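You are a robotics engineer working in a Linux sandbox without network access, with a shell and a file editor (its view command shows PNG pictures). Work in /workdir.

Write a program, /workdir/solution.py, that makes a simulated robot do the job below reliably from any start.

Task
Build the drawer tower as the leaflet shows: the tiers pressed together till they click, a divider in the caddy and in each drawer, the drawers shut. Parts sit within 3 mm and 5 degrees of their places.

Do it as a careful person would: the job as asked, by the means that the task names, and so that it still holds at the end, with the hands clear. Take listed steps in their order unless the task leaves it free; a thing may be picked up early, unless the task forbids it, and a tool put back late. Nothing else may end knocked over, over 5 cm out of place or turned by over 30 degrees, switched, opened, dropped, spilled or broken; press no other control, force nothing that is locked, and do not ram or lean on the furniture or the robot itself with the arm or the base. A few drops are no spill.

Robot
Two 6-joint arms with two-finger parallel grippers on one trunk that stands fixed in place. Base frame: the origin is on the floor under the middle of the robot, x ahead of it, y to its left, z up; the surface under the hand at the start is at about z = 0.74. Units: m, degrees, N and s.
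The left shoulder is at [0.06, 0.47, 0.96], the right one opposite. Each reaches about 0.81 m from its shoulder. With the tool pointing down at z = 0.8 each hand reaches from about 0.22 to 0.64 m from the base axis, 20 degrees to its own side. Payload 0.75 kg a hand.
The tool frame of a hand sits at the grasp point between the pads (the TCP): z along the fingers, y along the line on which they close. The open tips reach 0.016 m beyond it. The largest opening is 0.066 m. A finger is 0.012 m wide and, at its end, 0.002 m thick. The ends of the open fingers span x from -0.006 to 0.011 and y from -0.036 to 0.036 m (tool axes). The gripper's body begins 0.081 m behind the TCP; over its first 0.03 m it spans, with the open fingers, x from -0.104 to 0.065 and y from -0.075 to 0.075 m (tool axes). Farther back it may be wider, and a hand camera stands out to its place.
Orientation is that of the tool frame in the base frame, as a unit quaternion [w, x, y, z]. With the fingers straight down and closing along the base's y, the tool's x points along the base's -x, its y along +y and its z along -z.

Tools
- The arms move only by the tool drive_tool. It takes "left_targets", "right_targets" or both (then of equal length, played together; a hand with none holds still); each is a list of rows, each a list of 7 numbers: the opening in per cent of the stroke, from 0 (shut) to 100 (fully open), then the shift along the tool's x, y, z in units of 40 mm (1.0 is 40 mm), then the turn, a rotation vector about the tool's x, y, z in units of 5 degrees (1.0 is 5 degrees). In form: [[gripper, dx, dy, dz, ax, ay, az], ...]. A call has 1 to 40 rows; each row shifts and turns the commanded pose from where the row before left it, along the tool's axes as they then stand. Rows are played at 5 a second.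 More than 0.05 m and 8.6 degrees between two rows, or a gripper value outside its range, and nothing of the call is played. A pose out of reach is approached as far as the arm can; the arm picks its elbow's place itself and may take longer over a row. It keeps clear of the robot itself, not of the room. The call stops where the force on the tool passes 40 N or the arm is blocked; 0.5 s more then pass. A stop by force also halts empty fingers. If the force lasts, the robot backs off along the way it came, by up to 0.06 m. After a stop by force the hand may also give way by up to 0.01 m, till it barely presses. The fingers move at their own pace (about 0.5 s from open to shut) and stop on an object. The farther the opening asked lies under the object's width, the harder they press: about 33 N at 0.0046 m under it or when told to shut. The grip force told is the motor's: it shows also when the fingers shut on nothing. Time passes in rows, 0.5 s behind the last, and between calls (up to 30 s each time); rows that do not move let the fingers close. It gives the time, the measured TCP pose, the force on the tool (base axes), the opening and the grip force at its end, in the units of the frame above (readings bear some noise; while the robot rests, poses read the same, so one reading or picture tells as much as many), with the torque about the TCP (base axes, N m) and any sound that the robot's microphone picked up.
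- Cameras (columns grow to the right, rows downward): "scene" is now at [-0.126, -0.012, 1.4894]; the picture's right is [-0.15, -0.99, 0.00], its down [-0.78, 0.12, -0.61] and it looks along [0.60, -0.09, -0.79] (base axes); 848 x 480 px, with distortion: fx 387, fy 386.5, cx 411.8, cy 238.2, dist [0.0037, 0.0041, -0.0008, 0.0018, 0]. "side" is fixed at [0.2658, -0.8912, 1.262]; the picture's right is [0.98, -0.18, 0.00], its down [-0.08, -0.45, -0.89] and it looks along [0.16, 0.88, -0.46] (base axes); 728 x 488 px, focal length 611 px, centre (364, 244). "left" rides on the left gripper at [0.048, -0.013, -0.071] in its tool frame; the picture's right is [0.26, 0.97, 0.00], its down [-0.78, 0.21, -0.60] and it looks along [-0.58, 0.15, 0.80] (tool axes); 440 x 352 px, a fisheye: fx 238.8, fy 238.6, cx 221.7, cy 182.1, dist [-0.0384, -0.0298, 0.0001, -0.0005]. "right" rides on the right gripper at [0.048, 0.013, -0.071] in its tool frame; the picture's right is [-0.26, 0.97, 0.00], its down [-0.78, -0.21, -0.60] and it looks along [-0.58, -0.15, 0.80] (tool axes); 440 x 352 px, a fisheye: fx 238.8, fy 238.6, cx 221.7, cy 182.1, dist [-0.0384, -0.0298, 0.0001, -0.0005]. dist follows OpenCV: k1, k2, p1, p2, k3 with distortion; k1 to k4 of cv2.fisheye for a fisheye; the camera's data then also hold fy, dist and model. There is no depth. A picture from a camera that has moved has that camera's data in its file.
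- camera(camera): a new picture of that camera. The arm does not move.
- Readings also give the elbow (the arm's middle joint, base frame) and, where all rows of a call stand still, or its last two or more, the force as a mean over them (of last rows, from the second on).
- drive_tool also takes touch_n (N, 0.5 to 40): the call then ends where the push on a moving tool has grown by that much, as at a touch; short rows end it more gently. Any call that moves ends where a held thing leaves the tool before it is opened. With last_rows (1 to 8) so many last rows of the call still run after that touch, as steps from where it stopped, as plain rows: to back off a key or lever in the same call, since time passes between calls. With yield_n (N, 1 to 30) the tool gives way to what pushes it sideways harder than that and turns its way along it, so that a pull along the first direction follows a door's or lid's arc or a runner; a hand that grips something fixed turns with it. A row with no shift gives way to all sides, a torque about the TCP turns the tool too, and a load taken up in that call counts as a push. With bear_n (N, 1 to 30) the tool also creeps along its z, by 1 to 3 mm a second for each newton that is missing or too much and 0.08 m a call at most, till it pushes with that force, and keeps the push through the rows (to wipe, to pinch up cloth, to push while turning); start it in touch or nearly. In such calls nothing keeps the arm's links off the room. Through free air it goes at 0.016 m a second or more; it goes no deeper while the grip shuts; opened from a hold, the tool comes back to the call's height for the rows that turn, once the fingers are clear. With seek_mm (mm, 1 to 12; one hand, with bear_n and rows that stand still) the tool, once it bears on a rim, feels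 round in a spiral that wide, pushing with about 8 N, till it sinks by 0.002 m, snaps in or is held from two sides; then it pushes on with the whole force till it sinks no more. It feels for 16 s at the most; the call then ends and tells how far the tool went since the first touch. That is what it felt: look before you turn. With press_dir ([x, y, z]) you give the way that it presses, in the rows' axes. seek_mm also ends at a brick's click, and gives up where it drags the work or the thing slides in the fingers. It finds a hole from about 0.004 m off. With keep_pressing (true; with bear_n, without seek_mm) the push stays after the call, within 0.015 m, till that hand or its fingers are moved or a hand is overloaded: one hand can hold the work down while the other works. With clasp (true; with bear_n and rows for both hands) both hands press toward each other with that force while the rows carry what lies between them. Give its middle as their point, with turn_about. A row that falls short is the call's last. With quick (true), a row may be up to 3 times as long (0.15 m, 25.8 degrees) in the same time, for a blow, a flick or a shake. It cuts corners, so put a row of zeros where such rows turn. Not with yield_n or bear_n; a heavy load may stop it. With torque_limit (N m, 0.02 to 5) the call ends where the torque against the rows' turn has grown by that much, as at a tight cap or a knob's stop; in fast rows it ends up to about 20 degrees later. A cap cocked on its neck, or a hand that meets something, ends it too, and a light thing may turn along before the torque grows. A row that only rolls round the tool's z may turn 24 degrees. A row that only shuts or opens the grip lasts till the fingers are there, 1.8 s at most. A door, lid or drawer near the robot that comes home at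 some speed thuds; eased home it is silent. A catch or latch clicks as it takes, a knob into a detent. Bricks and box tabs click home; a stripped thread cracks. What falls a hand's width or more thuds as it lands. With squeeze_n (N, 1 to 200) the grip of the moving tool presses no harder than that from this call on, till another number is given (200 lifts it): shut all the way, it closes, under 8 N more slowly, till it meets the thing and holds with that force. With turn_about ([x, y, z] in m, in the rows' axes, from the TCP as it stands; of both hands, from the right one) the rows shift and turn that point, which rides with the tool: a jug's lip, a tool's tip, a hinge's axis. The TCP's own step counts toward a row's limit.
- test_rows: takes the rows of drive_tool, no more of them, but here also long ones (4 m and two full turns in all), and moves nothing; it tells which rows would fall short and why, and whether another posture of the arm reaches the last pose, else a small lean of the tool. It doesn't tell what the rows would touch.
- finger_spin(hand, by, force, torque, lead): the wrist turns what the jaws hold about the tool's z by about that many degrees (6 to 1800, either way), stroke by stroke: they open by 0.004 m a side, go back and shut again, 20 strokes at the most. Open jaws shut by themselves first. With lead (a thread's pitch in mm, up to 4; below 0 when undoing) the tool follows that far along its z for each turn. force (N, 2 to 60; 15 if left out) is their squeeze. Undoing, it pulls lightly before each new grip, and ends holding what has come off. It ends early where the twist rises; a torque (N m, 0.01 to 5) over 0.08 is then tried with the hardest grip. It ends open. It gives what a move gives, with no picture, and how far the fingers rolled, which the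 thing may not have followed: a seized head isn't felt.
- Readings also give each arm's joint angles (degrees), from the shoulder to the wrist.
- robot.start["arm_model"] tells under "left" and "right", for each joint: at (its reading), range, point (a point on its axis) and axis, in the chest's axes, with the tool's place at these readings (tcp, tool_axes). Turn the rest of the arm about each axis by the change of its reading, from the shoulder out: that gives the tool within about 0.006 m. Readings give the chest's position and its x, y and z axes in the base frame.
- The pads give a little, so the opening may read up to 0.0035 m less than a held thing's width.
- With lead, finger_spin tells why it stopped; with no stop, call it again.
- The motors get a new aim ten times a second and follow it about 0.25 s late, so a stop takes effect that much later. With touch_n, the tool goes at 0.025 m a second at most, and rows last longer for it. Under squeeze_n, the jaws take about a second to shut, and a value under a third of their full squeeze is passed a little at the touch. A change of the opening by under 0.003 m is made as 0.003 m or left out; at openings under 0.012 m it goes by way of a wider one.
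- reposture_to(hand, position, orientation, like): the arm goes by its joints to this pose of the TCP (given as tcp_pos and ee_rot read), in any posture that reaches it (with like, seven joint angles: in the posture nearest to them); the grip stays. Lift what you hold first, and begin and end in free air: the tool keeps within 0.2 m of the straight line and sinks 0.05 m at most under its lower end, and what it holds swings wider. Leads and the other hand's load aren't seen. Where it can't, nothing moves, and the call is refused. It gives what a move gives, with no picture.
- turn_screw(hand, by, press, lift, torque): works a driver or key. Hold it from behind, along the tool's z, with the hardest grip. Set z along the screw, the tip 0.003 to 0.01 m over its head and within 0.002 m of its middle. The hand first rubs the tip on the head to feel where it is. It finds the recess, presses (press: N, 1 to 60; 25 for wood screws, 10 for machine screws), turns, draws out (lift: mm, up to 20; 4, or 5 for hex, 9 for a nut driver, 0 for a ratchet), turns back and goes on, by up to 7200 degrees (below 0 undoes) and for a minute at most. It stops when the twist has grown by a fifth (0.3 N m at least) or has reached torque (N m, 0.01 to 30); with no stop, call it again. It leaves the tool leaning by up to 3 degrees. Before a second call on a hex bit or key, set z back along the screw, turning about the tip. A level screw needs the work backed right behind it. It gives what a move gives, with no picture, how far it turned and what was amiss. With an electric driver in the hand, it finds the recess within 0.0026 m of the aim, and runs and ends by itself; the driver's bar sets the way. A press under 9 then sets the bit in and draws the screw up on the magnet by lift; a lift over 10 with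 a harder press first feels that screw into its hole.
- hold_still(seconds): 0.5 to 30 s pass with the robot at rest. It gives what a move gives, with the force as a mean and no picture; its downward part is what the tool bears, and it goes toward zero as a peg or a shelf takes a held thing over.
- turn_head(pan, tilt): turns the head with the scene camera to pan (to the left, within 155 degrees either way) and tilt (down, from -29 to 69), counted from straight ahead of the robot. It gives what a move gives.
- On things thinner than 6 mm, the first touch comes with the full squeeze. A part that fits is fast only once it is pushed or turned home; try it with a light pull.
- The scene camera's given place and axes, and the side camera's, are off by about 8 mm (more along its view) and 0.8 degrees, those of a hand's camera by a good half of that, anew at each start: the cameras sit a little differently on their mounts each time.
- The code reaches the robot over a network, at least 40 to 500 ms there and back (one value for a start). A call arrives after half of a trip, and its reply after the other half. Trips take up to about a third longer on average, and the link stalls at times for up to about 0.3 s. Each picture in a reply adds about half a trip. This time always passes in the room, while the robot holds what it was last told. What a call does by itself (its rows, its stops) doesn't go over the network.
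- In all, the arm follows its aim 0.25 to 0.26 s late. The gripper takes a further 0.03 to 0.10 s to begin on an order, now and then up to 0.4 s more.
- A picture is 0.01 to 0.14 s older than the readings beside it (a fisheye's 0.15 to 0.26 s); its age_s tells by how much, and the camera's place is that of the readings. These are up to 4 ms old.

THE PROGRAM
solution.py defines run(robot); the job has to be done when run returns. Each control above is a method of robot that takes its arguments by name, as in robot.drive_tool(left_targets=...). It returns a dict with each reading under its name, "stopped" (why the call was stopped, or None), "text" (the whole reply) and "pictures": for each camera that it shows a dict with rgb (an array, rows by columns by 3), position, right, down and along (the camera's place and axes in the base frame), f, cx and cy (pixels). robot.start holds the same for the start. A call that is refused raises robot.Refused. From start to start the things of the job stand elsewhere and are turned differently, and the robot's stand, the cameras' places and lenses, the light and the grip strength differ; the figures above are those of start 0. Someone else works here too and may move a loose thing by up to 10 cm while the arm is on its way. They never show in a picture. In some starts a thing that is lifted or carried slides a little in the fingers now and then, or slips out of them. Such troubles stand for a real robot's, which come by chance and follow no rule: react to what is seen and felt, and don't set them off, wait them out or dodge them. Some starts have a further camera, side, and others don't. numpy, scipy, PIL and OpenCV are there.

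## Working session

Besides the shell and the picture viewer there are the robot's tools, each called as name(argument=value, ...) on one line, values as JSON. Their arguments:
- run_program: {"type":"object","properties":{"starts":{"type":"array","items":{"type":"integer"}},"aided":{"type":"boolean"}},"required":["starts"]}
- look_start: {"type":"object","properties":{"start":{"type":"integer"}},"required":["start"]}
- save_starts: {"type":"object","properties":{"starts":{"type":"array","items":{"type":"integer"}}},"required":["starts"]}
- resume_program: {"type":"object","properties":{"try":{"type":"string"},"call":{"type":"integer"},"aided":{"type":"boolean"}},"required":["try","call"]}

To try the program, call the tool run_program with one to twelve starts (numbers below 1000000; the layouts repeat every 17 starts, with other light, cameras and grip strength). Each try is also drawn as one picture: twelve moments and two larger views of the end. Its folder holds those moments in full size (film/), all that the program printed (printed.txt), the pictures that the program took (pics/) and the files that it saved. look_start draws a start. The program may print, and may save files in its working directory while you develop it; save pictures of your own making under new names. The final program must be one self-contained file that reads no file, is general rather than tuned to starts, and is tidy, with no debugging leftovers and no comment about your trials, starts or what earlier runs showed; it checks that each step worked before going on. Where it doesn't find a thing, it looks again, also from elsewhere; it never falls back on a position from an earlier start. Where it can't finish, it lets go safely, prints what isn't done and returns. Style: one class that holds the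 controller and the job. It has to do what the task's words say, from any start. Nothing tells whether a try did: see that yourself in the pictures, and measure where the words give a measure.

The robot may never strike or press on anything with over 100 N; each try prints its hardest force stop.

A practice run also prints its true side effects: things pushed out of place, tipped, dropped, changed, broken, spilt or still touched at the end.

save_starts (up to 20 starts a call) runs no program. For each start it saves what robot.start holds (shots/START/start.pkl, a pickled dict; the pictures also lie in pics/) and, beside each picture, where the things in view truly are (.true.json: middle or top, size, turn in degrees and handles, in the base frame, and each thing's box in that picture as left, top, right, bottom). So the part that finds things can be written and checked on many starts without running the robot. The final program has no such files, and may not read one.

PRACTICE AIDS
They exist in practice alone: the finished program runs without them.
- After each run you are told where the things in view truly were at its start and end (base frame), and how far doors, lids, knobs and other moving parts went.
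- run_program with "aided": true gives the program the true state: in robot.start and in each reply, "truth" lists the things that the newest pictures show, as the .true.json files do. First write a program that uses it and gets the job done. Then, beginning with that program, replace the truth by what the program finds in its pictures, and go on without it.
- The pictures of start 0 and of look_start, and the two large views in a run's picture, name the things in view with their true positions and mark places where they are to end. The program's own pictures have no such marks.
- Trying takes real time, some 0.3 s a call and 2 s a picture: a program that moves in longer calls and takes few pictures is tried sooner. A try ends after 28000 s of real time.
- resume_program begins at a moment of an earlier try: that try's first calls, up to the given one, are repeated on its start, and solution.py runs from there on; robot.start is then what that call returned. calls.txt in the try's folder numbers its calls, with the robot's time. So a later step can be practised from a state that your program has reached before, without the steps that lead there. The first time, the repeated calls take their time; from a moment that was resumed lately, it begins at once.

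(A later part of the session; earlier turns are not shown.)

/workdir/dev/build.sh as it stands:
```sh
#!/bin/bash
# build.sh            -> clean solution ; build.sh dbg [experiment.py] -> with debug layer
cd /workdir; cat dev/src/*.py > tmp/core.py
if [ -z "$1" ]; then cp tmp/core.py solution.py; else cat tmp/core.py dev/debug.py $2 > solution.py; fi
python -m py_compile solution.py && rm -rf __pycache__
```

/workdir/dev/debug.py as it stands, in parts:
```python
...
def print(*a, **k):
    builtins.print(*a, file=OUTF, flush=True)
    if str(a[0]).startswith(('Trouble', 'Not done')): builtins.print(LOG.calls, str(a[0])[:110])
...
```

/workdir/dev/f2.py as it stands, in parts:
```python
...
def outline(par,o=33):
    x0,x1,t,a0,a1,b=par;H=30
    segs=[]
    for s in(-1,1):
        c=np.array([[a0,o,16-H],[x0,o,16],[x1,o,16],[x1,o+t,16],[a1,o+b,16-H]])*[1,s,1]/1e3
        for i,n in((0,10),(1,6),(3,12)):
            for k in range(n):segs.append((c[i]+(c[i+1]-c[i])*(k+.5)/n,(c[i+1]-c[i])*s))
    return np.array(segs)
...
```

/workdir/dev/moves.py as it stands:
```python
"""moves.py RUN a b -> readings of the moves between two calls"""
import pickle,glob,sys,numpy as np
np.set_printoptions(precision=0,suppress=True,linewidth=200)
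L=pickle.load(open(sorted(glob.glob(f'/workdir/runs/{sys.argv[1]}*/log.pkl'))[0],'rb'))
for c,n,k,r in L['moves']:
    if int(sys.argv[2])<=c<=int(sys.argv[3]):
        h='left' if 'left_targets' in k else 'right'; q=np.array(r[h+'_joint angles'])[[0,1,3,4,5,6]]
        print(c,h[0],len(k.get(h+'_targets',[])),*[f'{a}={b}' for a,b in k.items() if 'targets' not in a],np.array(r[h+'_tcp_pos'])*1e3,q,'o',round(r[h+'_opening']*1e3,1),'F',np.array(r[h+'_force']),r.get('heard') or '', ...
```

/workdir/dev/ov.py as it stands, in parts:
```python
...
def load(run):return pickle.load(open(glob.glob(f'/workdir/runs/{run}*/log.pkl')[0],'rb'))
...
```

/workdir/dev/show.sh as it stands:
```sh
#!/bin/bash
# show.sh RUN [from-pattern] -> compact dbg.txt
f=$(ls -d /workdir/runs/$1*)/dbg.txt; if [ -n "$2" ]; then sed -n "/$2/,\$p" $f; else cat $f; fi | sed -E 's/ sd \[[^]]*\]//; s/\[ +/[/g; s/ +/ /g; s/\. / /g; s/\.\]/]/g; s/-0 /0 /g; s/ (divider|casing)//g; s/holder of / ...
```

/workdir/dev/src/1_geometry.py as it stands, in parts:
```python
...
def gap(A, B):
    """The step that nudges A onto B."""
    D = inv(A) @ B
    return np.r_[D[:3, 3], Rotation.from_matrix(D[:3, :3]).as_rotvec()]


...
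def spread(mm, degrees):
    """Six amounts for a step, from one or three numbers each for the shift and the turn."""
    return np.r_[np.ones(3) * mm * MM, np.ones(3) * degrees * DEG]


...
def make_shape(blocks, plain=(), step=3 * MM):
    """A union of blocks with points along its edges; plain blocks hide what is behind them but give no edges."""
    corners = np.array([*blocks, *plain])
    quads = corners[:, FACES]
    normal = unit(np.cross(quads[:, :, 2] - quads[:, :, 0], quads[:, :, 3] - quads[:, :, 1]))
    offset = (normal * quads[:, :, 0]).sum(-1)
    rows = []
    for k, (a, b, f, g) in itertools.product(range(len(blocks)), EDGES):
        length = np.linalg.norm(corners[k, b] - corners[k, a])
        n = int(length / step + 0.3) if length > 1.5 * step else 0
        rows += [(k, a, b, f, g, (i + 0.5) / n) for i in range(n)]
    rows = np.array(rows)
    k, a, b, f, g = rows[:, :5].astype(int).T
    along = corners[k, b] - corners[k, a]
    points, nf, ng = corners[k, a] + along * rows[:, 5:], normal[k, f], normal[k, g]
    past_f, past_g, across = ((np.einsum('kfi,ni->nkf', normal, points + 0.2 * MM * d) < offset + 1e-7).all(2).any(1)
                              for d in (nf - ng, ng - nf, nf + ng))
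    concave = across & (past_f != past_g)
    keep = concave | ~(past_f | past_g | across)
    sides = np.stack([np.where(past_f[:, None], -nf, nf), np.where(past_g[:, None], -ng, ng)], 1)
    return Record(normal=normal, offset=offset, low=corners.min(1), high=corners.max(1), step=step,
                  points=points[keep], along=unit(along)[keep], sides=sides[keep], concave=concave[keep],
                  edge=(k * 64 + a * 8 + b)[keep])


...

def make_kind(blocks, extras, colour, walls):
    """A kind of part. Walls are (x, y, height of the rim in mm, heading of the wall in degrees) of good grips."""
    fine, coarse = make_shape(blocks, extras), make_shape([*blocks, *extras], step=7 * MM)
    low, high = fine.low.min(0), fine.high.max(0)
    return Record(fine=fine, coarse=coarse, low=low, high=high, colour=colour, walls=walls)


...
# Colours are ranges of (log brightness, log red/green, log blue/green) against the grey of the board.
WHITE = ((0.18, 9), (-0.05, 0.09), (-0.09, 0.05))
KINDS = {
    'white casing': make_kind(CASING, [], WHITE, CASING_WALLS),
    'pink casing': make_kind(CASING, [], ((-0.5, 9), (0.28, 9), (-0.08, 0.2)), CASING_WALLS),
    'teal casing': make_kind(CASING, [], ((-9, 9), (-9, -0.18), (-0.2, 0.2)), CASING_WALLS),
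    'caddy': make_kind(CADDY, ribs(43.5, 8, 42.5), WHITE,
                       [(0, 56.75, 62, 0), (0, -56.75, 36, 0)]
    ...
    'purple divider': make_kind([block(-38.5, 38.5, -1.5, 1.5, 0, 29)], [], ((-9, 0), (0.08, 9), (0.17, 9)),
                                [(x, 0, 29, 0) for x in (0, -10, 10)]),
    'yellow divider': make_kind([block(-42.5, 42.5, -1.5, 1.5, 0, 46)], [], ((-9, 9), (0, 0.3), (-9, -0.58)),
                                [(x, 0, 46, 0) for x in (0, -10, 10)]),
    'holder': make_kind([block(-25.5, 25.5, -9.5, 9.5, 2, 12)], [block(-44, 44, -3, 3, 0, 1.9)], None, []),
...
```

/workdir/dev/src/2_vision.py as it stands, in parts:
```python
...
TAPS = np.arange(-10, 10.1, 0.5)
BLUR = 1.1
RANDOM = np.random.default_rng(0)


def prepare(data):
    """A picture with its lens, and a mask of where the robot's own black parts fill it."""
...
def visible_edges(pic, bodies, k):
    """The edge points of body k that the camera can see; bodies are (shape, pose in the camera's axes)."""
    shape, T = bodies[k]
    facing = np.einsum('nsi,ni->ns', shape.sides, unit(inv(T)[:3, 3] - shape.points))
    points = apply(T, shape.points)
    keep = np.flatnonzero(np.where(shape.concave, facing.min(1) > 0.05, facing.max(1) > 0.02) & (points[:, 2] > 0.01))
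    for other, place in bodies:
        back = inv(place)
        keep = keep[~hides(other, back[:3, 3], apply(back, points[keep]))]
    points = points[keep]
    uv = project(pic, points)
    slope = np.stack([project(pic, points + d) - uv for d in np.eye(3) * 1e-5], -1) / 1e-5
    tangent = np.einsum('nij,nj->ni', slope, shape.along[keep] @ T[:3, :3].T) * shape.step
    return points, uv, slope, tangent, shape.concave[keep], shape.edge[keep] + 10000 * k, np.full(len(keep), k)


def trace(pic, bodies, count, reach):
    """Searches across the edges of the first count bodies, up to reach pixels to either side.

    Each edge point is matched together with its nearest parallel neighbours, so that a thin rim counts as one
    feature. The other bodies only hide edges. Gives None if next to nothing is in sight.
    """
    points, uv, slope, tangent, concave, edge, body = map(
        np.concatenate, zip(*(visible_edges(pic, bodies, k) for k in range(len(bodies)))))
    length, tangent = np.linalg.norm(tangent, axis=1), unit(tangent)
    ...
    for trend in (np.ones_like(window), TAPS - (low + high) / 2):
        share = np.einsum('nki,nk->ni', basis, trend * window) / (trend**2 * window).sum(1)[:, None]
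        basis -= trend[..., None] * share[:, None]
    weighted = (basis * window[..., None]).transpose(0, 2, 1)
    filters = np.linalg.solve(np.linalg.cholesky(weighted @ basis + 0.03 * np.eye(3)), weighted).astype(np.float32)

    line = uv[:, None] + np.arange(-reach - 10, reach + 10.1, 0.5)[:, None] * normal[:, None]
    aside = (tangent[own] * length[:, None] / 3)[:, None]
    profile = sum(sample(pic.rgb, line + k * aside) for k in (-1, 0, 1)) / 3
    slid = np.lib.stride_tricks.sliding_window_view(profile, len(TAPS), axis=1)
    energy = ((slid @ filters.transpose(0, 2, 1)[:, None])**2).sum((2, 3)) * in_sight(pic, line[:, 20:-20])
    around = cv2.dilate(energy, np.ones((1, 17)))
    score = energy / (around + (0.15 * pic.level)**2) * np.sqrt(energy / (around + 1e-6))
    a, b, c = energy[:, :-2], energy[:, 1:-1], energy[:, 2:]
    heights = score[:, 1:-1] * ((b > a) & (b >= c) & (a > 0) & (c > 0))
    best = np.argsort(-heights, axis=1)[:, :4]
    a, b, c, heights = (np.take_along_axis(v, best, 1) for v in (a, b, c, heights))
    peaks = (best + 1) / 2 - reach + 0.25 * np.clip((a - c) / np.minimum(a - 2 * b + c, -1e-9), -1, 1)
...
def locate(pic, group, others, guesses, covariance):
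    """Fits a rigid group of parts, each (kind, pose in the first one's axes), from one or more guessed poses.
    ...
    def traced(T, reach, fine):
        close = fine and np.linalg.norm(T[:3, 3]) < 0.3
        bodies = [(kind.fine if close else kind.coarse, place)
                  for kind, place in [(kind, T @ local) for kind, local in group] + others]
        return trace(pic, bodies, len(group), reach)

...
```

```bash
cd /workdir && dev/show.sh 017 'add_divider' | sed -n '/pick/,/release/p' | cut -c1-120; python dev/moves.py 017 169 193 | sed 's/\. / /g;s/\.\]/]/g;s/  */ /g' | cut -c1-60 | paste - - 
```

```text
- c137 pick ['purple 1']
 c139 p40 f123 left purple 1: ok 0.80/18 s0 [0.1 -1.1 -0.2 -0.2 -0.1 0.6] T [4.6 2.9 -0.3] 1.2 0.2/0
 c141 p41 f124 left purple 1: ok 0.65/33 s1 [1.7 -0.2 -1.7 0.2 -0.2 -0.1] T [4.8 2.8 -0.3] 1.1 0.2/0
 c150 p42 f125 right white: ok 0.81/105 s1 [0.7 0.5 -0.8 0 0.3 0 ] T [4 2.8 -0.5] 0.2 0.2/0
 c152 p43 f126 right white: ok 0.84/87 s8 [0 0.3 0 0.1 0.1 0 ] T [4 2.8 -0.5] 0.1 0.2/0
 c152 p43 f127 right purple 1: ok 0.65/29 s2 [4.3 0.2 1.2 0.1 -0.2 -0.5] T [4 1.7 1.4] -0.2 0.5/1
 c153 p44 f128 left white: ok 0.82/124 s5 [2 0.4 2 0.4 -0.4 0.4] T [4 2.5 -0.7] 0.2 0.1/0
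 c153 p44 f129 left purple 1: ok 0.71/50 s5 [0.1 0.1 -0.1 -0.5 0.4 0.1] T [3.7 1.9 1.2] -0.3 1.0/1
> c153 rel [5.2 0.4 59.3 -0.9 0.1 -0.5] off [0.3 0.8 1.8]
- c153 align ['purple 1', 'drawer 2']
 c161 p45 f130 right white: ok 0.84/85 s4 [0 0.1 -0.1 0 0 0 ] T [3.9 2.7 -0.6] 0.3 0.1/0
 c161 p45 f131 right purple 1: ok 0.59/37 s0 [-0.1 -0.4 -0.7 -0.1 -0.1 0 ] T [3.6 2.3 -0.2] 0.3 0.6/1
 c162 p46 f132 left white: ok 0.79/134 s3 [-0.1 -0.4 -0.8 0 0 0.2] T [3.9 2.7 -0.6] 0.3 0.1/0
 c162 p46 f133 left purple 1: ok 0.75/50 s1 [0 0 -0.1 -0.1 0.2 0 ] T [3.5 2.1 0.2] 0.1 0.5/1
> c162 rel [1.5 2.7 50.3 0.1 -0.6 -0.2] off [0.4 0.7 0.8]
 c167 p47 f134 right white: ok 0.85/86 s2 [0 0.1 0 0 0 0 ] T [3.9 2.8 -0.6] 0.3 0.1/0
 c167 p47 f135 right purple 1: ok 0.64/36 s0 [-0.3 -0.1 -0.6 0 0.3 0 ] T [4.5 2 -0.7] 0.1 1.0/1
 c168 p48 f136 left white: ok 0.80/137 s2 [0 0 -0.6 0.1 -0.1 0.1] T [3.9 2.8 -0.6] 0.3 0.1/0
 c168 p48 f137 left purple 1: ok 0.76/50 s1 [0 0 -0.1 -0.1 0.1 0 ] T [4.4 2 -0.5] 0.0 1.1/1
> c168 rel [1.5 0.5 46.6 -0.9 -0.5 -0.3] off [-0.5 0.8 0.1]
- c168 align ['purple 1', 'drawer 2']
 c176 p49 f138 right white: ok 0.83/81 s6 [0.1 0 0 0 0 0 ] T [3.8 2.7 -0.6] 0.3 0.1/0
 c176 p49 f139 right purple 1: ok 0.55/28 0.58/28 s5 [-2.3 -2 -1.9 -0.3 -0.1 0 ] T [7.4 4.7 -1 ] 0.3 0.4/1
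 c177 p50 f141 left white: ok 0.87/177 s84 [-1.5 -1.6 -0.7 -0.3 0.1 0 ] T [3.7 2.8 -0.6] 0.3 0.1/0
 c177 p50 f142 left purple 1: ok 0.83/47 s2 [0.1 0 -0.1 0 0.1 0 ] T [6.5 3.4 -0.2] 0.1 0.2/1
> c177 rel [-1.7 3.4 34.8 0 -0.3 -0.2] off [-2.7 -0.6 0.3]
 c182 p51 f143 right white: ok 0.82/81 s5 [0.1 0 0 0 0 0 ] T [3.7 2.8 -0.6] 0.3 0.1/0
 c182 p51 f144 right purple 1: ok 0.62/34 s2 [1.5 0 -0.3 -0.2 -0.3 0 ] T [4.6 2.1 -1 ] -0.6 1.8/2
 c183 p52 f145 left white: ok 0.84/181 s5 [0.5 -0.5 -0.9 0 -0.1 0.3] T [3.7 2.8 -0.6] 0.3 0.1/0
 c183 p52 f146 left purple 1: ok 0.82/45 s0 [0 0 -0.1 0 0.1 0 ] T [4.7 1.7 -0.5] -0.9 1.7/2
> c183 rel [2.2 -0.3 34.6 -1.3 -1 -0.2] off [-1 1.1 0.1]
 c188 p53 f147 right white: ok 0.85/78 s3 [0 0 0 0 0 0] T [3.7 2.8 -0.5] 0.4 0.2/0
 c188 p53 f148 right purple 1: ok 0.58/24 s3 [-2.4 -0.5 0.2 0.1 0.3 0.1] T [6.3 2.4 -0.4] -0.8 1.0/1
 c189 p54 f149 left white: ok 0.86/160 s24 [-2.1 -0.4 0 -0.1 0.2 0.1] T [3.6 2.8 -0.5] 0.4 0.2/0
 c189 p54 f150 left purple 1: ok 0.83/46 s2 [0.2 0 -0.1 0 0.1 0 ] T [4.8 2 -0.4] -0.9 1.0/1
> c189 rel [-1.2 1.5 38.6 -0.9 -0.1 -0.4] off [-1.1 0.8 0.1]
>>> at [0.32 -0.02 -1.1 -0.83 -0.69 0.36]
 c192 p55 f151 right white: ok 0.82/81 s0 [0.3 0.2 0 0 0 0.2] T [3.3 2.6 -0.5] 0.6 0.2/0
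 c192 p55 f152 right purple 1: ok 0.65/24 s1 [-0.2 -0.3 -0.9 -0.1 -0.5 0 ] T [5.4 3 -0.9] -0.3 1.1/1
 c193 p56 f153 left white: ok 0.78/175 s3 [-0.8 -0.6 -0.3 0 0 0 ] T [3.4 2.6 -0.5] 0.5 0.2/0
 c193 p56 f154 left purple 1: ok 0.79/47 s4 [0.6 -0.1 -0.2 0 0.3 -0.1] T [4.9 2.4 -0.7] -0.5 1.0/1
> c193 rel [-1.4 0.9 23.3 -0.8 -0.3 0.1] off [-1.5 0.2 -0.2]
>>> got [-1.42 -0.07 -12.19 -0.82 -0.31 0.05] [-7.4 -6.97]
- c194 release ['purple 1', 'drawer 2']
- c206 pick ['pink']
 c208 p59 f162 right pink: ok 0.82/117 s3 [-0.7 0.1 0.2 -0.2 0.3 0 ] T [1.7 1.3 0.2] -0.2 1.0/0
 c210 p60 f163 right pink: ok 0.84/152 s5 [-0.8 0 0.1 -0.1 0.3 0.2] T [1.6 1.4 0.1] -0.2 0.9/0
 c219 p61 f164 left white: ok 0.84/96 s2 [-2.5 -1.6 -2.2 -0.2 0 0.7] T [3.1 2.5 -0.2] 0.6 0.2/0
 c222 p62 f165 left pink: ok 0.73/118 s5 [-1.2 2.3 0.5 1.3 0.4 0.2] T [2.8 0.6 -0.3] -0.3 2.6/2
> c222 rel [-3.3 5.5 74 2.6 0.9 0.1] off [0.1 1.8 0 ]
- c222 align ['pink', 'white']
 c224 p63 f166 left pink: ok 0.72/122 0.71/123 s4 [-0.4 0.1 0.2 0.2 0 0.1] T [2.1 1.1 1.6] 0.6 0.3/1
> c224 rel [-1.2 -0.9 70.9 0.2 -0.3 0 ] off [0.8 1.3 2 ]
- c224 align ['pink', 'white']
 c229 p64 f168 left pink: ok 0.74/102 s9 [0 -0.8 -0.2 -0.4 0.2 -0.1] T [2.7 2.2 0.4] -0.3 0.9/1
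> c229 rel [0.2 -0.3 54.8 -0.7 0 0.1] off [0.3 0.2 0.8]
 c232 p65 f169 left pink: ok 0.73/101 s8 [-0.1 -0.7 0.5 -0.5 0.6 0.1] T [3.2 2.3 -0.8] 0.1 1.7/2
> c232 rel [-0.4 -0.6 48.6 -1.4 0.5 -0.5] off [-0.2 0.1 -0.4]
>>> got [4.42 1.51 3.63 0.71]
Trouble: the pink sits on the rim of the white.
- c232 get_clear []
 c234 p66 f170 right pink: ok 0.57/150 s0 [0.4 -0.1 -0.5 -0.1 -0.6 -0.1] T [2 2.7 -0.6] 0.2 1.0/1
 c237 p67 f171 scene teal: ok 0.77/39 s0 [-0.1 0 -0.1 0 0 0 ] T [3.5 1.2 -0.6] -0.3 0.1/0
 c237 p67 f172 scene caddy: ok 0.68/44 s0 [0.1 -0.2 0.2 -0.1 0 0.1] T [3.8 3 1 ] 0.5 0.4/0
 c237 p67 f173 scene drawer 1: ok 0.70/40 s0 [0.1 0 -0.1 0.1 0 0 ] T [4 4.8 -2.2] 1.3 0.9/0
 c237 p67 f174 scene drawer 3: ok 0.59/37 s0 [0 0.1 0 0 0 0 ] T [4.3 3.8 -0.5] 1.1 0.2/0
- c237 find ['white']
- c237 inspect ['white']
 !! 238 ['heard: thud']
 c239 p68 f175 right white: ok 0.82/20 s0 [-0.3 1 -1.2 0.1 -0.1 -0.3] T [3.1 2.3 -0.4] 0.4 0.2/0
- c239 stack ['pink', 'white']
 c241 p69 f176 left white: ok 0.82/96 s1 [-1.3 -1.8 -2 -0.3 0 0.3] T [3.4 2.4 -0.3] 0.5 0.2/0
 c244 p70 f177 left pink: NO 0.26/116 0.24/121 s0 [0 0 0 0 0 0] T [21.5 347.3 82.2] -15.4 0.2/0
Trouble: the pink is not where it should be.
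- c244 get_clear []
 c245 p71 f179 right pink: NO 0.21/174 s0 [0 0 0 0 0 0] T [21.5 347.3 82.2] -15.4 0.2/0
 c248 p72 f180 scene teal: ok 0.77/39 s0 [-0.1 0 -0.1 0 0 0 ] T [3.5 1.1 -0.5] -0.3 0.1/0
 c248 p72 f181 scene caddy: ok 0.70/44 s8 [-0.1 -0.2 0.4 -0.1 0 -0.1] T [0.8 2.1 1.6] 2.5 0.4/0
 c248 p72 f182 scene drawer 1: ok 0.70/40 s0 [0.1 0 -0.1 0.1 0 0 ] T [4 4.7 -2.2] 1.3 0.9/0
 c248 p72 f183 scene drawer 3: ok 0.59/36 s1 [0 0.1 0 0 0 0 ] T [4.4 3.7 -0.4] 1.1 0.3/0
- c248 find ['white']
- c248 inspect ['white']
 c250 p73 f184 right white: ok 0.83/19 s0 [0.5 0.5 -0.6 0 -0.1 -0.1] T [3.3 2.3 -0.3] 0.5 0.2/0
- c250 stack ['pink', 'white']
 c252 p74 f185 left white: ok 0.83/89 s2 [-2.1 -0.3 -2.6 -0.2 -0.2 0 ] T [4.3 1.6 -0.2] 0.3 0.3/0
 c254 p75 f186 left pink: NO 0.41/115 0.41/113 s0 [0 0 0 0 0 0] T [21.4 347.1 80.6] -15.8 0.3/0
Trouble: the pink is not where it should be.
- c254 get_clear []
 c255 p76 f188 right pink: ok 0.49/150 s21 [1.5 -0.5 -32.6 -0.3 -1.2 0.1] T [20.4 347.4 48 ] -15.7 1.1/0
 c258 p77 f189 scene teal: ok 0.75/40 s0 [0 0 0 0 0 0] T [3.7 0.9 -0.4] -0.3 0.1/0
 c258 p77 f190 scene caddy: ok 0.71/44 s8 [-0.1 -0.2 0.4 -0.1 0 -0.1] T [0.9 2 2.1] 2.4 0.4/0
 c258 p77 f191 scene drawer 1: ok 0.70/40 s0 [0 0 0 0 0 0.1] T [4.4 4.4 -2.1] 1.3 0.9/0
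 c258 p77 f192 scene drawer 3: ok 0.59/36 s0 [0 0 0 0 0 0] T [4.7 3.4 -0.2] 1.0 0.3/0
- c258 find ['white']
- c258 inspect ['white']
 c260 p78 f193 right white: ok 0.74/41 s1 [1.7 0.3 0.3 0.1 0 0.3] T [4.1 1.6 -0.2] 0.3 0.2/0
- c260 stack ['pink', 'white']
 c262 p79 f194 left white: ok 0.82/81 s1 [-0.6 -1.7 -1.6 -0.2 -0.1 0.3] T [4.2 1.6 -0.2] 0.4 0.3/0
 c265 p80 f195 left pink: NO 0.26/133 0.33/113 s0 [0 0 0 0 0 0] T [19.8 344.3 82.1] -15.5 0.7/0
Trouble: the pink is not where it should be.
- c265 get_clear []
 c266 p81 f197 right pink: NO 0.37/126 s0 [0 0 0 0 0 0] T [19.8 344.3 82.1] -15.5 0.7/0
 c269 p82 f198 scene teal: ok 0.78/39 s0 [-0.1 0 -0.1 0 0 0 ] T [3.7 0.9 -0.4] -0.3 0.1/0
 c269 p82 f199 scene caddy: ok 0.71/44 s6 [0 -0.2 0.3 -0.1 0 -0.1] T [0.9 2 2.5] 2.3 0.4/0
 c269 p82 f200 scene drawer 1: ok 0.70/40 s0 [0 0 0 0.1 0 0 ] T [4.4 4.3 -2.1] 1.3 1.0/0
 c269 p82 f201 scene drawer 3: ok 0.59/36 s0 [0 0 0 0 0 0] T [4.8 3.3 -0.1] 1.1 0.3/0
- c269 find ['white']
- c269 inspect ['white']
 c271 p83 f202 right white: ok 0.75/36 s1 [1.8 0.2 0 0.1 0 0.2] T [4 1.6 -0.1] 0.4 0.2/0
- c271 stack ['pink', 'white']
 c273 p84 f203 left white: ok 0.80/81 s0 [0.2 -1.2 -0.7 -0.1 -0.2 0.3] T [4 1.7 -0.1] 0.4 0.2/0
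 c276 p85 f204 left pink: NO 0.35/110 0.37/110 s0 [0 0 0 0 0 0] T [20.2 345 82 ] -15.4 0.6/0
Trouble: the pink is not where it should be.
Not done: the pink on the white, the drawer in the pink, the in the pink, the teal on the pink, the drawer in the teal, 
== end: call 276 t 577.4
cpu 40.799413979 pics 86
169 l 1 [390 -14 834] [ 61 50 57 -19 66 71] o 1.7 F [-8 13 2	170 l 1 [391 -15 832] [ 61 50 57 -19 65 71] o 1.7 F [-2 4 3]
171 l 1 [389 -10 822] [ 62 50 59 -19 64 72] o 1.7 F [ 3 -7 7	172 l 1 [388 -13 823] [ 61 50 58 -18 64 72] o 1.7 F [-6 12 2
173 l 1 [390 -14 825] [ 61 50 58 -19 64 71] o 1.7 F [-3 5 2]	174 l 1 [390 -11 826] [ 61 50 58 -19 66 72] o 1.7 F [-8 14 2
175 l 1 [390 -16 826] [ 61 50 58 -18 64 71] o 1.7 F [ 2 -3 2	178 l 1 [387 -14 824] [ 61 50 58 -18 65 71] o 1.7 F [ 6 -12 
179 l 1 [388 -13 824] [ 61 50 58 -18 65 71] o 1.7 F [ 2 -4 1	180 l 1 [388 -12 824] [ 61 50 58 -18 65 71] o 1.7 F [-2 5 -1
181 l 1 [387 -12 825] [ 61 50 58 -18 66 71] o 1.7 F [-5 10 -	184 l 1 [390 -14 825] [ 61 50 58 -19 65 72] o 1.7 F [-4 6 -1
185 l 1 [390 -13 827] [ 61 50 58 -19 65 71] o 1.7 F [-1 3 -1	186 l 1 [388 -13 827] [ 61 50 57 -18 66 72] o 1.7 F [-6 12 -
187 l 1 [389 -14 828] [ 61 50 57 -18 66 71] o 1.7 F [-8 14 2	190 l 1 [388 -14 824] [ 61 51 57 -18 66 72] o 1.7 F [-7 12 2
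191 l 3 [390 -13 814] [ 61 52 57 -19 64 72] o 1.7 F [-0 0 4]	
```

```bash
cd /workdir && python dev/ov.py 017 139 139r 148 131 && python - <<'E'
import pickle,glob
L=pickle.load(open(glob.glob('/workdir/runs/017*/log.pkl')[0],'rb'))
print([round(d.get('age_s',-1),2) for d,t in L['pics'][40:60]], L['pics'][49][0].keys())
E
sed -n 174,179p runs/017*/calls.txt
```

```text
[0.2, 0.18, 0.23, 0.21, 0.2, 0.22, 0.17, 0.2, 0.19, 0.21, 0.18, 0.22, 0.18, 0.23, 0.19, 0.22, 0.2, 0.23, 0.09, 0.21] dict_keys(['position', 'right', 'down', 'along', 'f', 'cx', 'cy', 'fy', 'dist', 'model', 'age_s', 'rgb'])
174 339.8 s drive_tool
175 340.7 s drive_tool
176 340.9 s camera
177 341.3 s camera
178 342.5 s drive_tool
179 343.4 s drive_tool
```

View /workdir/tmp/ov.png

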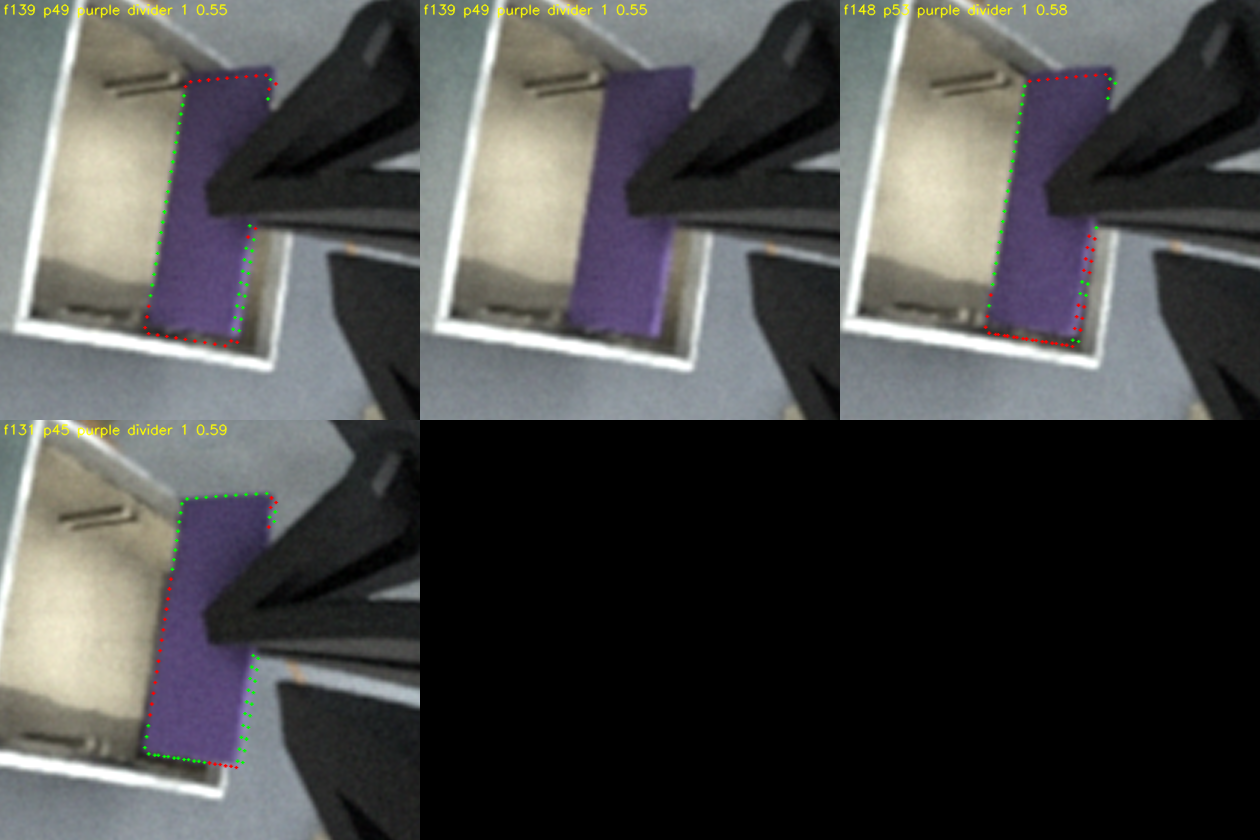

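```bash
cd /workdir && python - <<'E'
p='dev/src/2_vision.py'; s=open(p).read()
s=s.replace("def trace(pic, bodies, count, reach):","def trace(pic, bodies, count, reach, channels):")
s=s.replace("for k in (-1, 0, 1)) / 3\n","for k in (-1, 0, 1)) @ channels / 3\n")
s=s.replace("return trace(pic, bodies, len(group), reach)","return trace(pic, bodies, len(group), reach, group[0][0].channels)")
open(p,'w').write(s)
p='dev/src/1_geometry.py'; s=open(p).read()
s=s.replace("def make_kind(blocks, extras, colour, walls):","def make_kind(blocks, extras, colour, walls, channels=np.eye(3)):")
s=s.replace("colour=colour, walls=walls)","colour=colour, walls=walls, channels=channels.astype(np.float32))")
s=s.replace("WHITE = (","HUE = np.array([[0.06, 0], [0.06, -2], [0.06, 2]])  # mostly blue against green, in which the dividers stand out\nWHITE = (")
s=s.replace("[(x, 0, 29, 0) for x in (0, -10, 10)])","[(x, 0, 29, 0) for x in (0, -10, 10)], HUE)").replace("[(x, 0, 46, 0) for x in (0, -10, 10)])","[(x, 0, 46, 0) for x in (0, -10, 10)], HUE)")
open(p,'w').write(s)
E
dev/build.sh dbg; cat > tmp/dv.py <<'E'
import sys,pickle,glob,numpy as np
sys.path.insert(0,'tmp'); from core import *
np.set_printoptions(precision=1,suppress=True,linewidth=200)
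for run in sys.argv[1:]:
    L=pickle.load(open(glob.glob(f'runs/{run}*/log.pkl')[0],'rb')); last=None
    for i,f in enumerate(L['fits']):
        if 'divider' in f['group'][0][0] and f['T'] is not None and (f['pic'],f['tag'])!=last:
            last=f['pic'],f['tag']
            pic=prepare(L['pics'][f['pic']][0]); g=[(KINDS[n],T) for n,T in f['group']]; o=[(KINDS[n],T) for n,T in f['others']]
            r=locate(pic,g,o,f['guesses'],f['cov']); G=f['guesses'][0]
            sh=lambda T:' '.join(f'{v:.1f}' for v in gap(G,T)/spread(1,1))
            print(run,i,f['tag'][:3],round(np.linalg.norm(G[:3,3])*100),f"old {f['score']:.2f}",sh(f['T']),f'| new {r.score:.2f}',sh(r.T))
E
python tmp/dv.py 017 | tail -24
```

```text
017 38 yel 24 old 0.81 -2.6 -2.0 -5.3 -0.2 0.7 -0.3 | new 0.76 -2.5 -3.4 -6.8 -1.1 0.6 -0.4
017 56 pur 23 old 0.86 0.7 0.6 -0.3 -0.1 0.0 2.8 | new 0.74 0.6 0.8 -0.9 -0.1 -0.1 2.7
017 57 pur 26 old 0.78 1.0 1.1 -0.1 -0.1 0.1 4.2 | new 0.60 1.2 1.6 -0.4 -0.1 0.1 3.6
017 58 pur 30 old 0.78 -0.0 1.3 -0.8 -0.0 -0.1 1.2 | new 0.76 -0.3 -0.6 -0.4 -0.0 -0.0 1.8
017 65 pur 28 old 0.70 -1.2 2.3 -0.9 -0.1 -0.4 0.0 | new 0.55 1.2 2.8 -1.3 -0.4 0.4 -1.1
017 123 pur 17 old 0.80 -0.2 -0.9 0.2 -0.1 -0.0 0.4 | new 0.83 1.5 -0.8 -0.8 -0.2 -0.1 0.2
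017 124 pur 14 old 0.65 0.6 -0.3 -3.5 0.4 -0.0 -0.3 | new 0.68 1.1 0.0 -1.7 0.3 -0.1 -0.5
017 127 pur 20 old 0.65 4.2 0.4 1.1 0.5 -0.0 -0.8 | new 0.61 4.7 -2.1 -0.6 -1.2 -0.6 0.2
017 129 pur 11 old 0.71 -0.1 -0.1 -0.8 -0.8 0.9 0.2 | new 0.56 -0.5 -0.2 -1.8 -0.8 0.8 0.1
017 131 pur 20 old 0.59 -0.1 -0.5 -0.7 -0.1 0.0 0.1 | new 0.65 0.1 -1.4 -2.1 -1.2 -0.6 0.0
017 133 pur 11 old 0.75 -0.2 -0.1 -0.6 -0.3 0.6 -0.0 | new 0.54 -0.5 -0.3 -1.5 -0.2 0.6 -0.0
017 135 pur 20 old 0.64 -0.3 0.1 -0.6 0.3 0.3 -0.1 | new 0.64 0.0 -1.2 -1.4 -1.0 -0.6 -0.1
017 137 pur 11 old 0.76 -0.2 -0.2 -0.6 -0.2 0.4 0.1 | new 0.54 -0.5 -0.3 -1.2 -0.1 0.4 0.0
017 139 pur 20 old 0.55 -2.0 -2.0 -1.7 -0.5 -0.5 -0.2 | new 0.61 0.5 -2.4 -2.0 -1.6 -0.6 0.1
017 142 pur 11 old 0.83 0.3 -0.2 -0.8 -0.0 0.4 0.2 | new 0.54 -0.1 -0.3 -1.4 0.0 0.5 0.2
017 144 pur 21 old 0.62 1.6 -0.2 0.0 -0.7 -0.6 0.0 | new 0.59 1.8 -1.3 -0.9 -1.5 -0.6 0.3
017 146 pur 11 old 0.82 -0.2 -0.2 -0.7 0.1 0.3 0.2 | new 0.55 -0.4 -0.2 -1.2 0.2 0.4 0.2
017 148 pur 21 old 0.58 -2.2 -0.6 0.0 0.2 0.0 -0.1 | new 0.59 0.7 -1.1 -0.4 -0.9 -0.8 0.2
017 150 pur 11 old 0.83 0.4 -0.2 -0.6 0.1 0.3 0.3 | new 0.56 0.1 -0.2 -1.1 0.2 0.4 0.2
017 152 pur 21 old 0.65 -0.2 -0.4 -0.8 -0.3 -0.5 -0.1 | new 0.52 1.7 -0.8 -1.2 -1.2 -1.0 0.1
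017 154 pur 11 old 0.79 1.0 -0.2 -0.7 0.2 0.4 0.4 | new 0.48 0.4 -0.2 -1.3 0.3 0.7 0.1
```

```bash
cd /workdir && python - <<'E'
p='dev/src/2_vision.py'; s=open(p).read()
s=s.replace('''    keep = np.flatnonzero(np.where(shape.concave, facing.min(1) > 0.05, facing.max(1) > 0.02) & (points[:, 2] > 0.01))
''','''    shown = np.where(shape.concave, facing.min(1) > 0.05, facing.max(1) > 0.02) & (points[:, 2] > 0.01)
    keep = np.flatnonzero(shown & (facing.min(1) <= 0.02) if shape.plate else shown)
''')
s=s.replace("def trace(pic, bodies, count, reach, channels):","def trace(pic, bodies, count, reach):")
s=s.replace("for k in (-1, 0, 1)) @ channels / 3\n","for k in (-1, 0, 1)) / 3\n    profile = profile @ HUE if bodies[0][0].plate else profile\n")
s=s.replace("return trace(pic, bodies, len(group), reach, group[0][0].channels)","return trace(pic, bodies, len(group), reach)")
s=s.replace("BLUR = 1.1\n","BLUR = 1.1\nHUE = np.float32([[0.06, 0], [0.06, -2], [0.06, 2]])  # mostly blue against green, in which the dividers stand out\n")
s=s.replace('''    """The edge points of body k that the camera can see; bodies are (shape, pose in the camera's axes)."""''','''    """The edge points of body k that the camera can see, of a plate only the outline.

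    Bodies are (shape, pose in the camera's axes).
    """''')
open(p,'w').write(s)
p='dev/src/1_geometry.py'; s=open(p).read()
s=s.replace("def make_kind(blocks, extras, colour, walls, channels=np.eye(3)):","def make_kind(blocks, extras, colour, walls):")
s=s.replace("colour=colour, walls=walls, channels=channels.astype(np.float32))","colour=colour, walls=walls)")
s=s.replace("HUE = np.array([[0.06, 0], [0.06, -2], [0.06, 2]])  # mostly blue against green, in which the dividers stand out\n","")
s=s.replace("(0, -10, 10)], HUE)","(0, -10, 10)])")
s=s.replace("edge=(k * 64 + a * 8 + b)[keep])","edge=(k * 64 + a * 8 + b)[keep], plate=len(corners) == 1)")
open(p,'w').write(s)
E
dev/build.sh dbg; python tmp/dv.py 017 013 | tail -34; grep -o '"name": "[a-z ]*divider"[^}]*' shots/0/pics/000_scene.true.json | cut -c1-150 | tail -2
```

```text
017 123 pur 17 old 0.80 -0.2 -0.9 0.2 -0.1 -0.0 0.4 | new 0.77 1.6 -1.1 -1.2 -0.6 -0.2 0.2
017 124 pur 14 old 0.65 0.6 -0.3 -3.5 0.4 -0.0 -0.3 | new 0.66 1.3 -0.3 -2.7 -0.1 -0.4 -0.4
017 127 pur 20 old 0.65 4.2 0.4 1.1 0.5 -0.0 -0.8 | new 0.61 4.6 -1.5 -0.1 -0.5 -0.2 -0.2
017 129 pur 11 old 0.71 -0.1 -0.1 -0.8 -0.8 0.9 0.2 | new 0.61 -0.0 -0.1 -0.8 -1.1 0.6 0.2
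017 131 pur 20 old 0.59 -0.1 -0.5 -0.7 -0.1 0.0 0.1 | new 0.63 0.0 -0.4 -1.2 -0.1 -0.3 -0.3
017 133 pur 11 old 0.75 -0.2 -0.1 -0.6 -0.3 0.6 -0.0 | new 0.59 -0.1 -0.2 -0.5 -0.6 0.5 0.1
017 135 pur 20 old 0.64 -0.3 0.1 -0.6 0.3 0.3 -0.1 | new 0.61 -0.1 -0.8 -1.0 -0.4 -0.0 -0.1
017 137 pur 11 old 0.76 -0.2 -0.2 -0.6 -0.2 0.4 0.1 | new 0.58 -0.1 -0.2 -0.3 -0.4 0.2 0.1
017 139 pur 20 old 0.55 -2.0 -2.0 -1.7 -0.5 -0.5 -0.2 | new 0.61 0.4 -1.3 -1.0 -0.5 -0.4 -0.2
017 142 pur 11 old 0.83 0.3 -0.2 -0.8 -0.0 0.4 0.2 | new 0.55 0.4 -0.2 -0.5 -0.3 0.4 0.2
017 144 pur 21 old 0.62 1.6 -0.2 0.0 -0.7 -0.6 0.0 | new 0.60 1.7 -0.3 0.1 -0.4 -0.4 0.0
017 146 pur 11 old 0.82 -0.2 -0.2 -0.7 0.1 0.3 0.2 | new 0.56 0.1 -0.1 -0.3 -0.1 0.3 0.3
017 148 pur 21 old 0.58 -2.2 -0.6 0.0 0.2 0.0 -0.1 | new 0.58 0.6 -0.7 -0.0 -0.4 -0.2 0.1
017 150 pur 11 old 0.83 0.4 -0.2 -0.6 0.1 0.3 0.3 | new 0.61 0.4 -0.1 -0.3 -0.2 0.3 0.1
017 152 pur 21 old 0.65 -0.2 -0.4 -0.8 -0.3 -0.5 -0.1 | new 0.52 1.5 -0.1 -0.4 -0.5 -0.6 0.0
017 154 pur 11 old 0.79 1.0 -0.2 -0.7 0.2 0.4 0.4 | new 0.46 0.9 -0.1 -0.4 0.0 0.4 0.2
013 0 pur 18 old 0.80 -2.5 0.2 0.9 0.3 0.2 -0.2 | new 0.77 -0.4 -0.1 0.1 -0.2 -0.0 -0.3
013 1 pur 14 old 0.51 1.0 -0.8 -6.5 0.8 -0.1 -0.6 | new 0.69 2.1 -0.7 -2.4 -0.1 -0.2 -0.4
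013 4 pur 23 old 0.64 2.0 -0.0 2.5 0.4 0.7 0.1 | new 0.72 2.2 -1.2 1.5 -0.8 -0.1 0.2
013 7 pur 10 old 0.64 -0.2 0.7 -2.2 -0.1 0.2 -0.2 | new 0.59 -0.0 0.9 -0.2 -0.8 0.1 -0.2
013 10 pur 24 old 0.56 0.6 0.5 -0.3 0.4 -0.8 -0.3 | new 0.70 0.6 -0.8 -1.5 -0.5 -0.7 -0.3
013 13 pur 10 old 0.53 -0.1 -0.2 -2.6 0.1 0.1 0.2 | new 0.56 0.3 0.1 -0.3 -0.6 0.1 -0.0
013 16 pur 24 old 0.59 -0.2 0.5 0.2 0.3 -0.2 -0.1 | new 0.68 -0.6 -1.3 -1.4 -0.5 -0.3 -0.1
013 19 pur 10 old 0.55 -0.6 -0.2 -2.5 0.0 0.2 -0.2 | new 0.57 -0.1 0.1 -0.3 -0.7 0.1 -0.3
013 22 pur 24 old 0.57 -0.1 0.5 0.1 0.7 -0.1 -0.1 | new 0.67 -0.2 -0.8 -1.1 -0.5 -0.2 -0.1
013 25 pur 10 old 0.55 -0.6 -0.2 -2.5 0.0 0.3 -0.3 | new 0.60 -0.0 0.0 -0.4 -0.8 0.1 -0.4
013 28 pur 25 old 0.55 0.2 -1.6 -2.7 -1.1 -0.1 0.1 | new 0.69 -0.0 -1.6 -2.5 -0.9 -0.2 -0.1
013 31 pur 10 old 0.52 -0.2 -0.1 -2.3 0.3 0.1 -0.3 | new 0.57 0.3 0.1 -0.3 -0.5 0.1 -0.5
013 34 pur 25 old 0.56 -0.1 -1.0 -0.9 -0.7 -0.2 -0.0 | new 0.67 -2.0 -1.4 -1.1 -0.8 -0.0 -0.0
013 37 pur 10 old 0.52 -0.3 -0.0 -2.1 0.3 0.2 -0.4 | new 0.55 0.2 0.1 -0.2 -0.4 0.0 -0.5
013 40 pur 26 old 0.62 -0.7 -0.1 0.5 -0.1 -0.5 -0.2 | new 0.59 -1.1 -1.5 -0.9 -0.7 0.1 0.1
013 43 pur 10 old 0.49 -0.9 0.0 -2.6 0.2 0.7 -0.4 | new 0.50 0.1 0.3 -0.2 -0.5 -0.0 -0.3
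013 46 pur 27 old 0.58 0.3 -0.6 -1.0 -0.7 0.2 0.1 | new 0.53 0.2 -0.6 -0.9 -0.6 0.1 0.0
013 50 pur 10 old 0.50 -0.4 -0.3 -1.5 0.7 0.0 0.1 | new 0.29 0.3 0.1 -0.1 -0.0 -0.1 -0.6
"name": "low purple divider", "centre": [0.595, 0.104, 0.767], "size": [0.077, 0.003, 0.029], "yaw": -102.0, "tilt": 0, "foot_top_z": [0.753, 0.782], 
"name": "tall yellow divider", "centre": [0.486, -0.19, 0.776], "size": [0.085, 0.003, 0.046], "yaw": -102.0, "tilt": 0, "foot_top_z": [0.753, 0.799],
```

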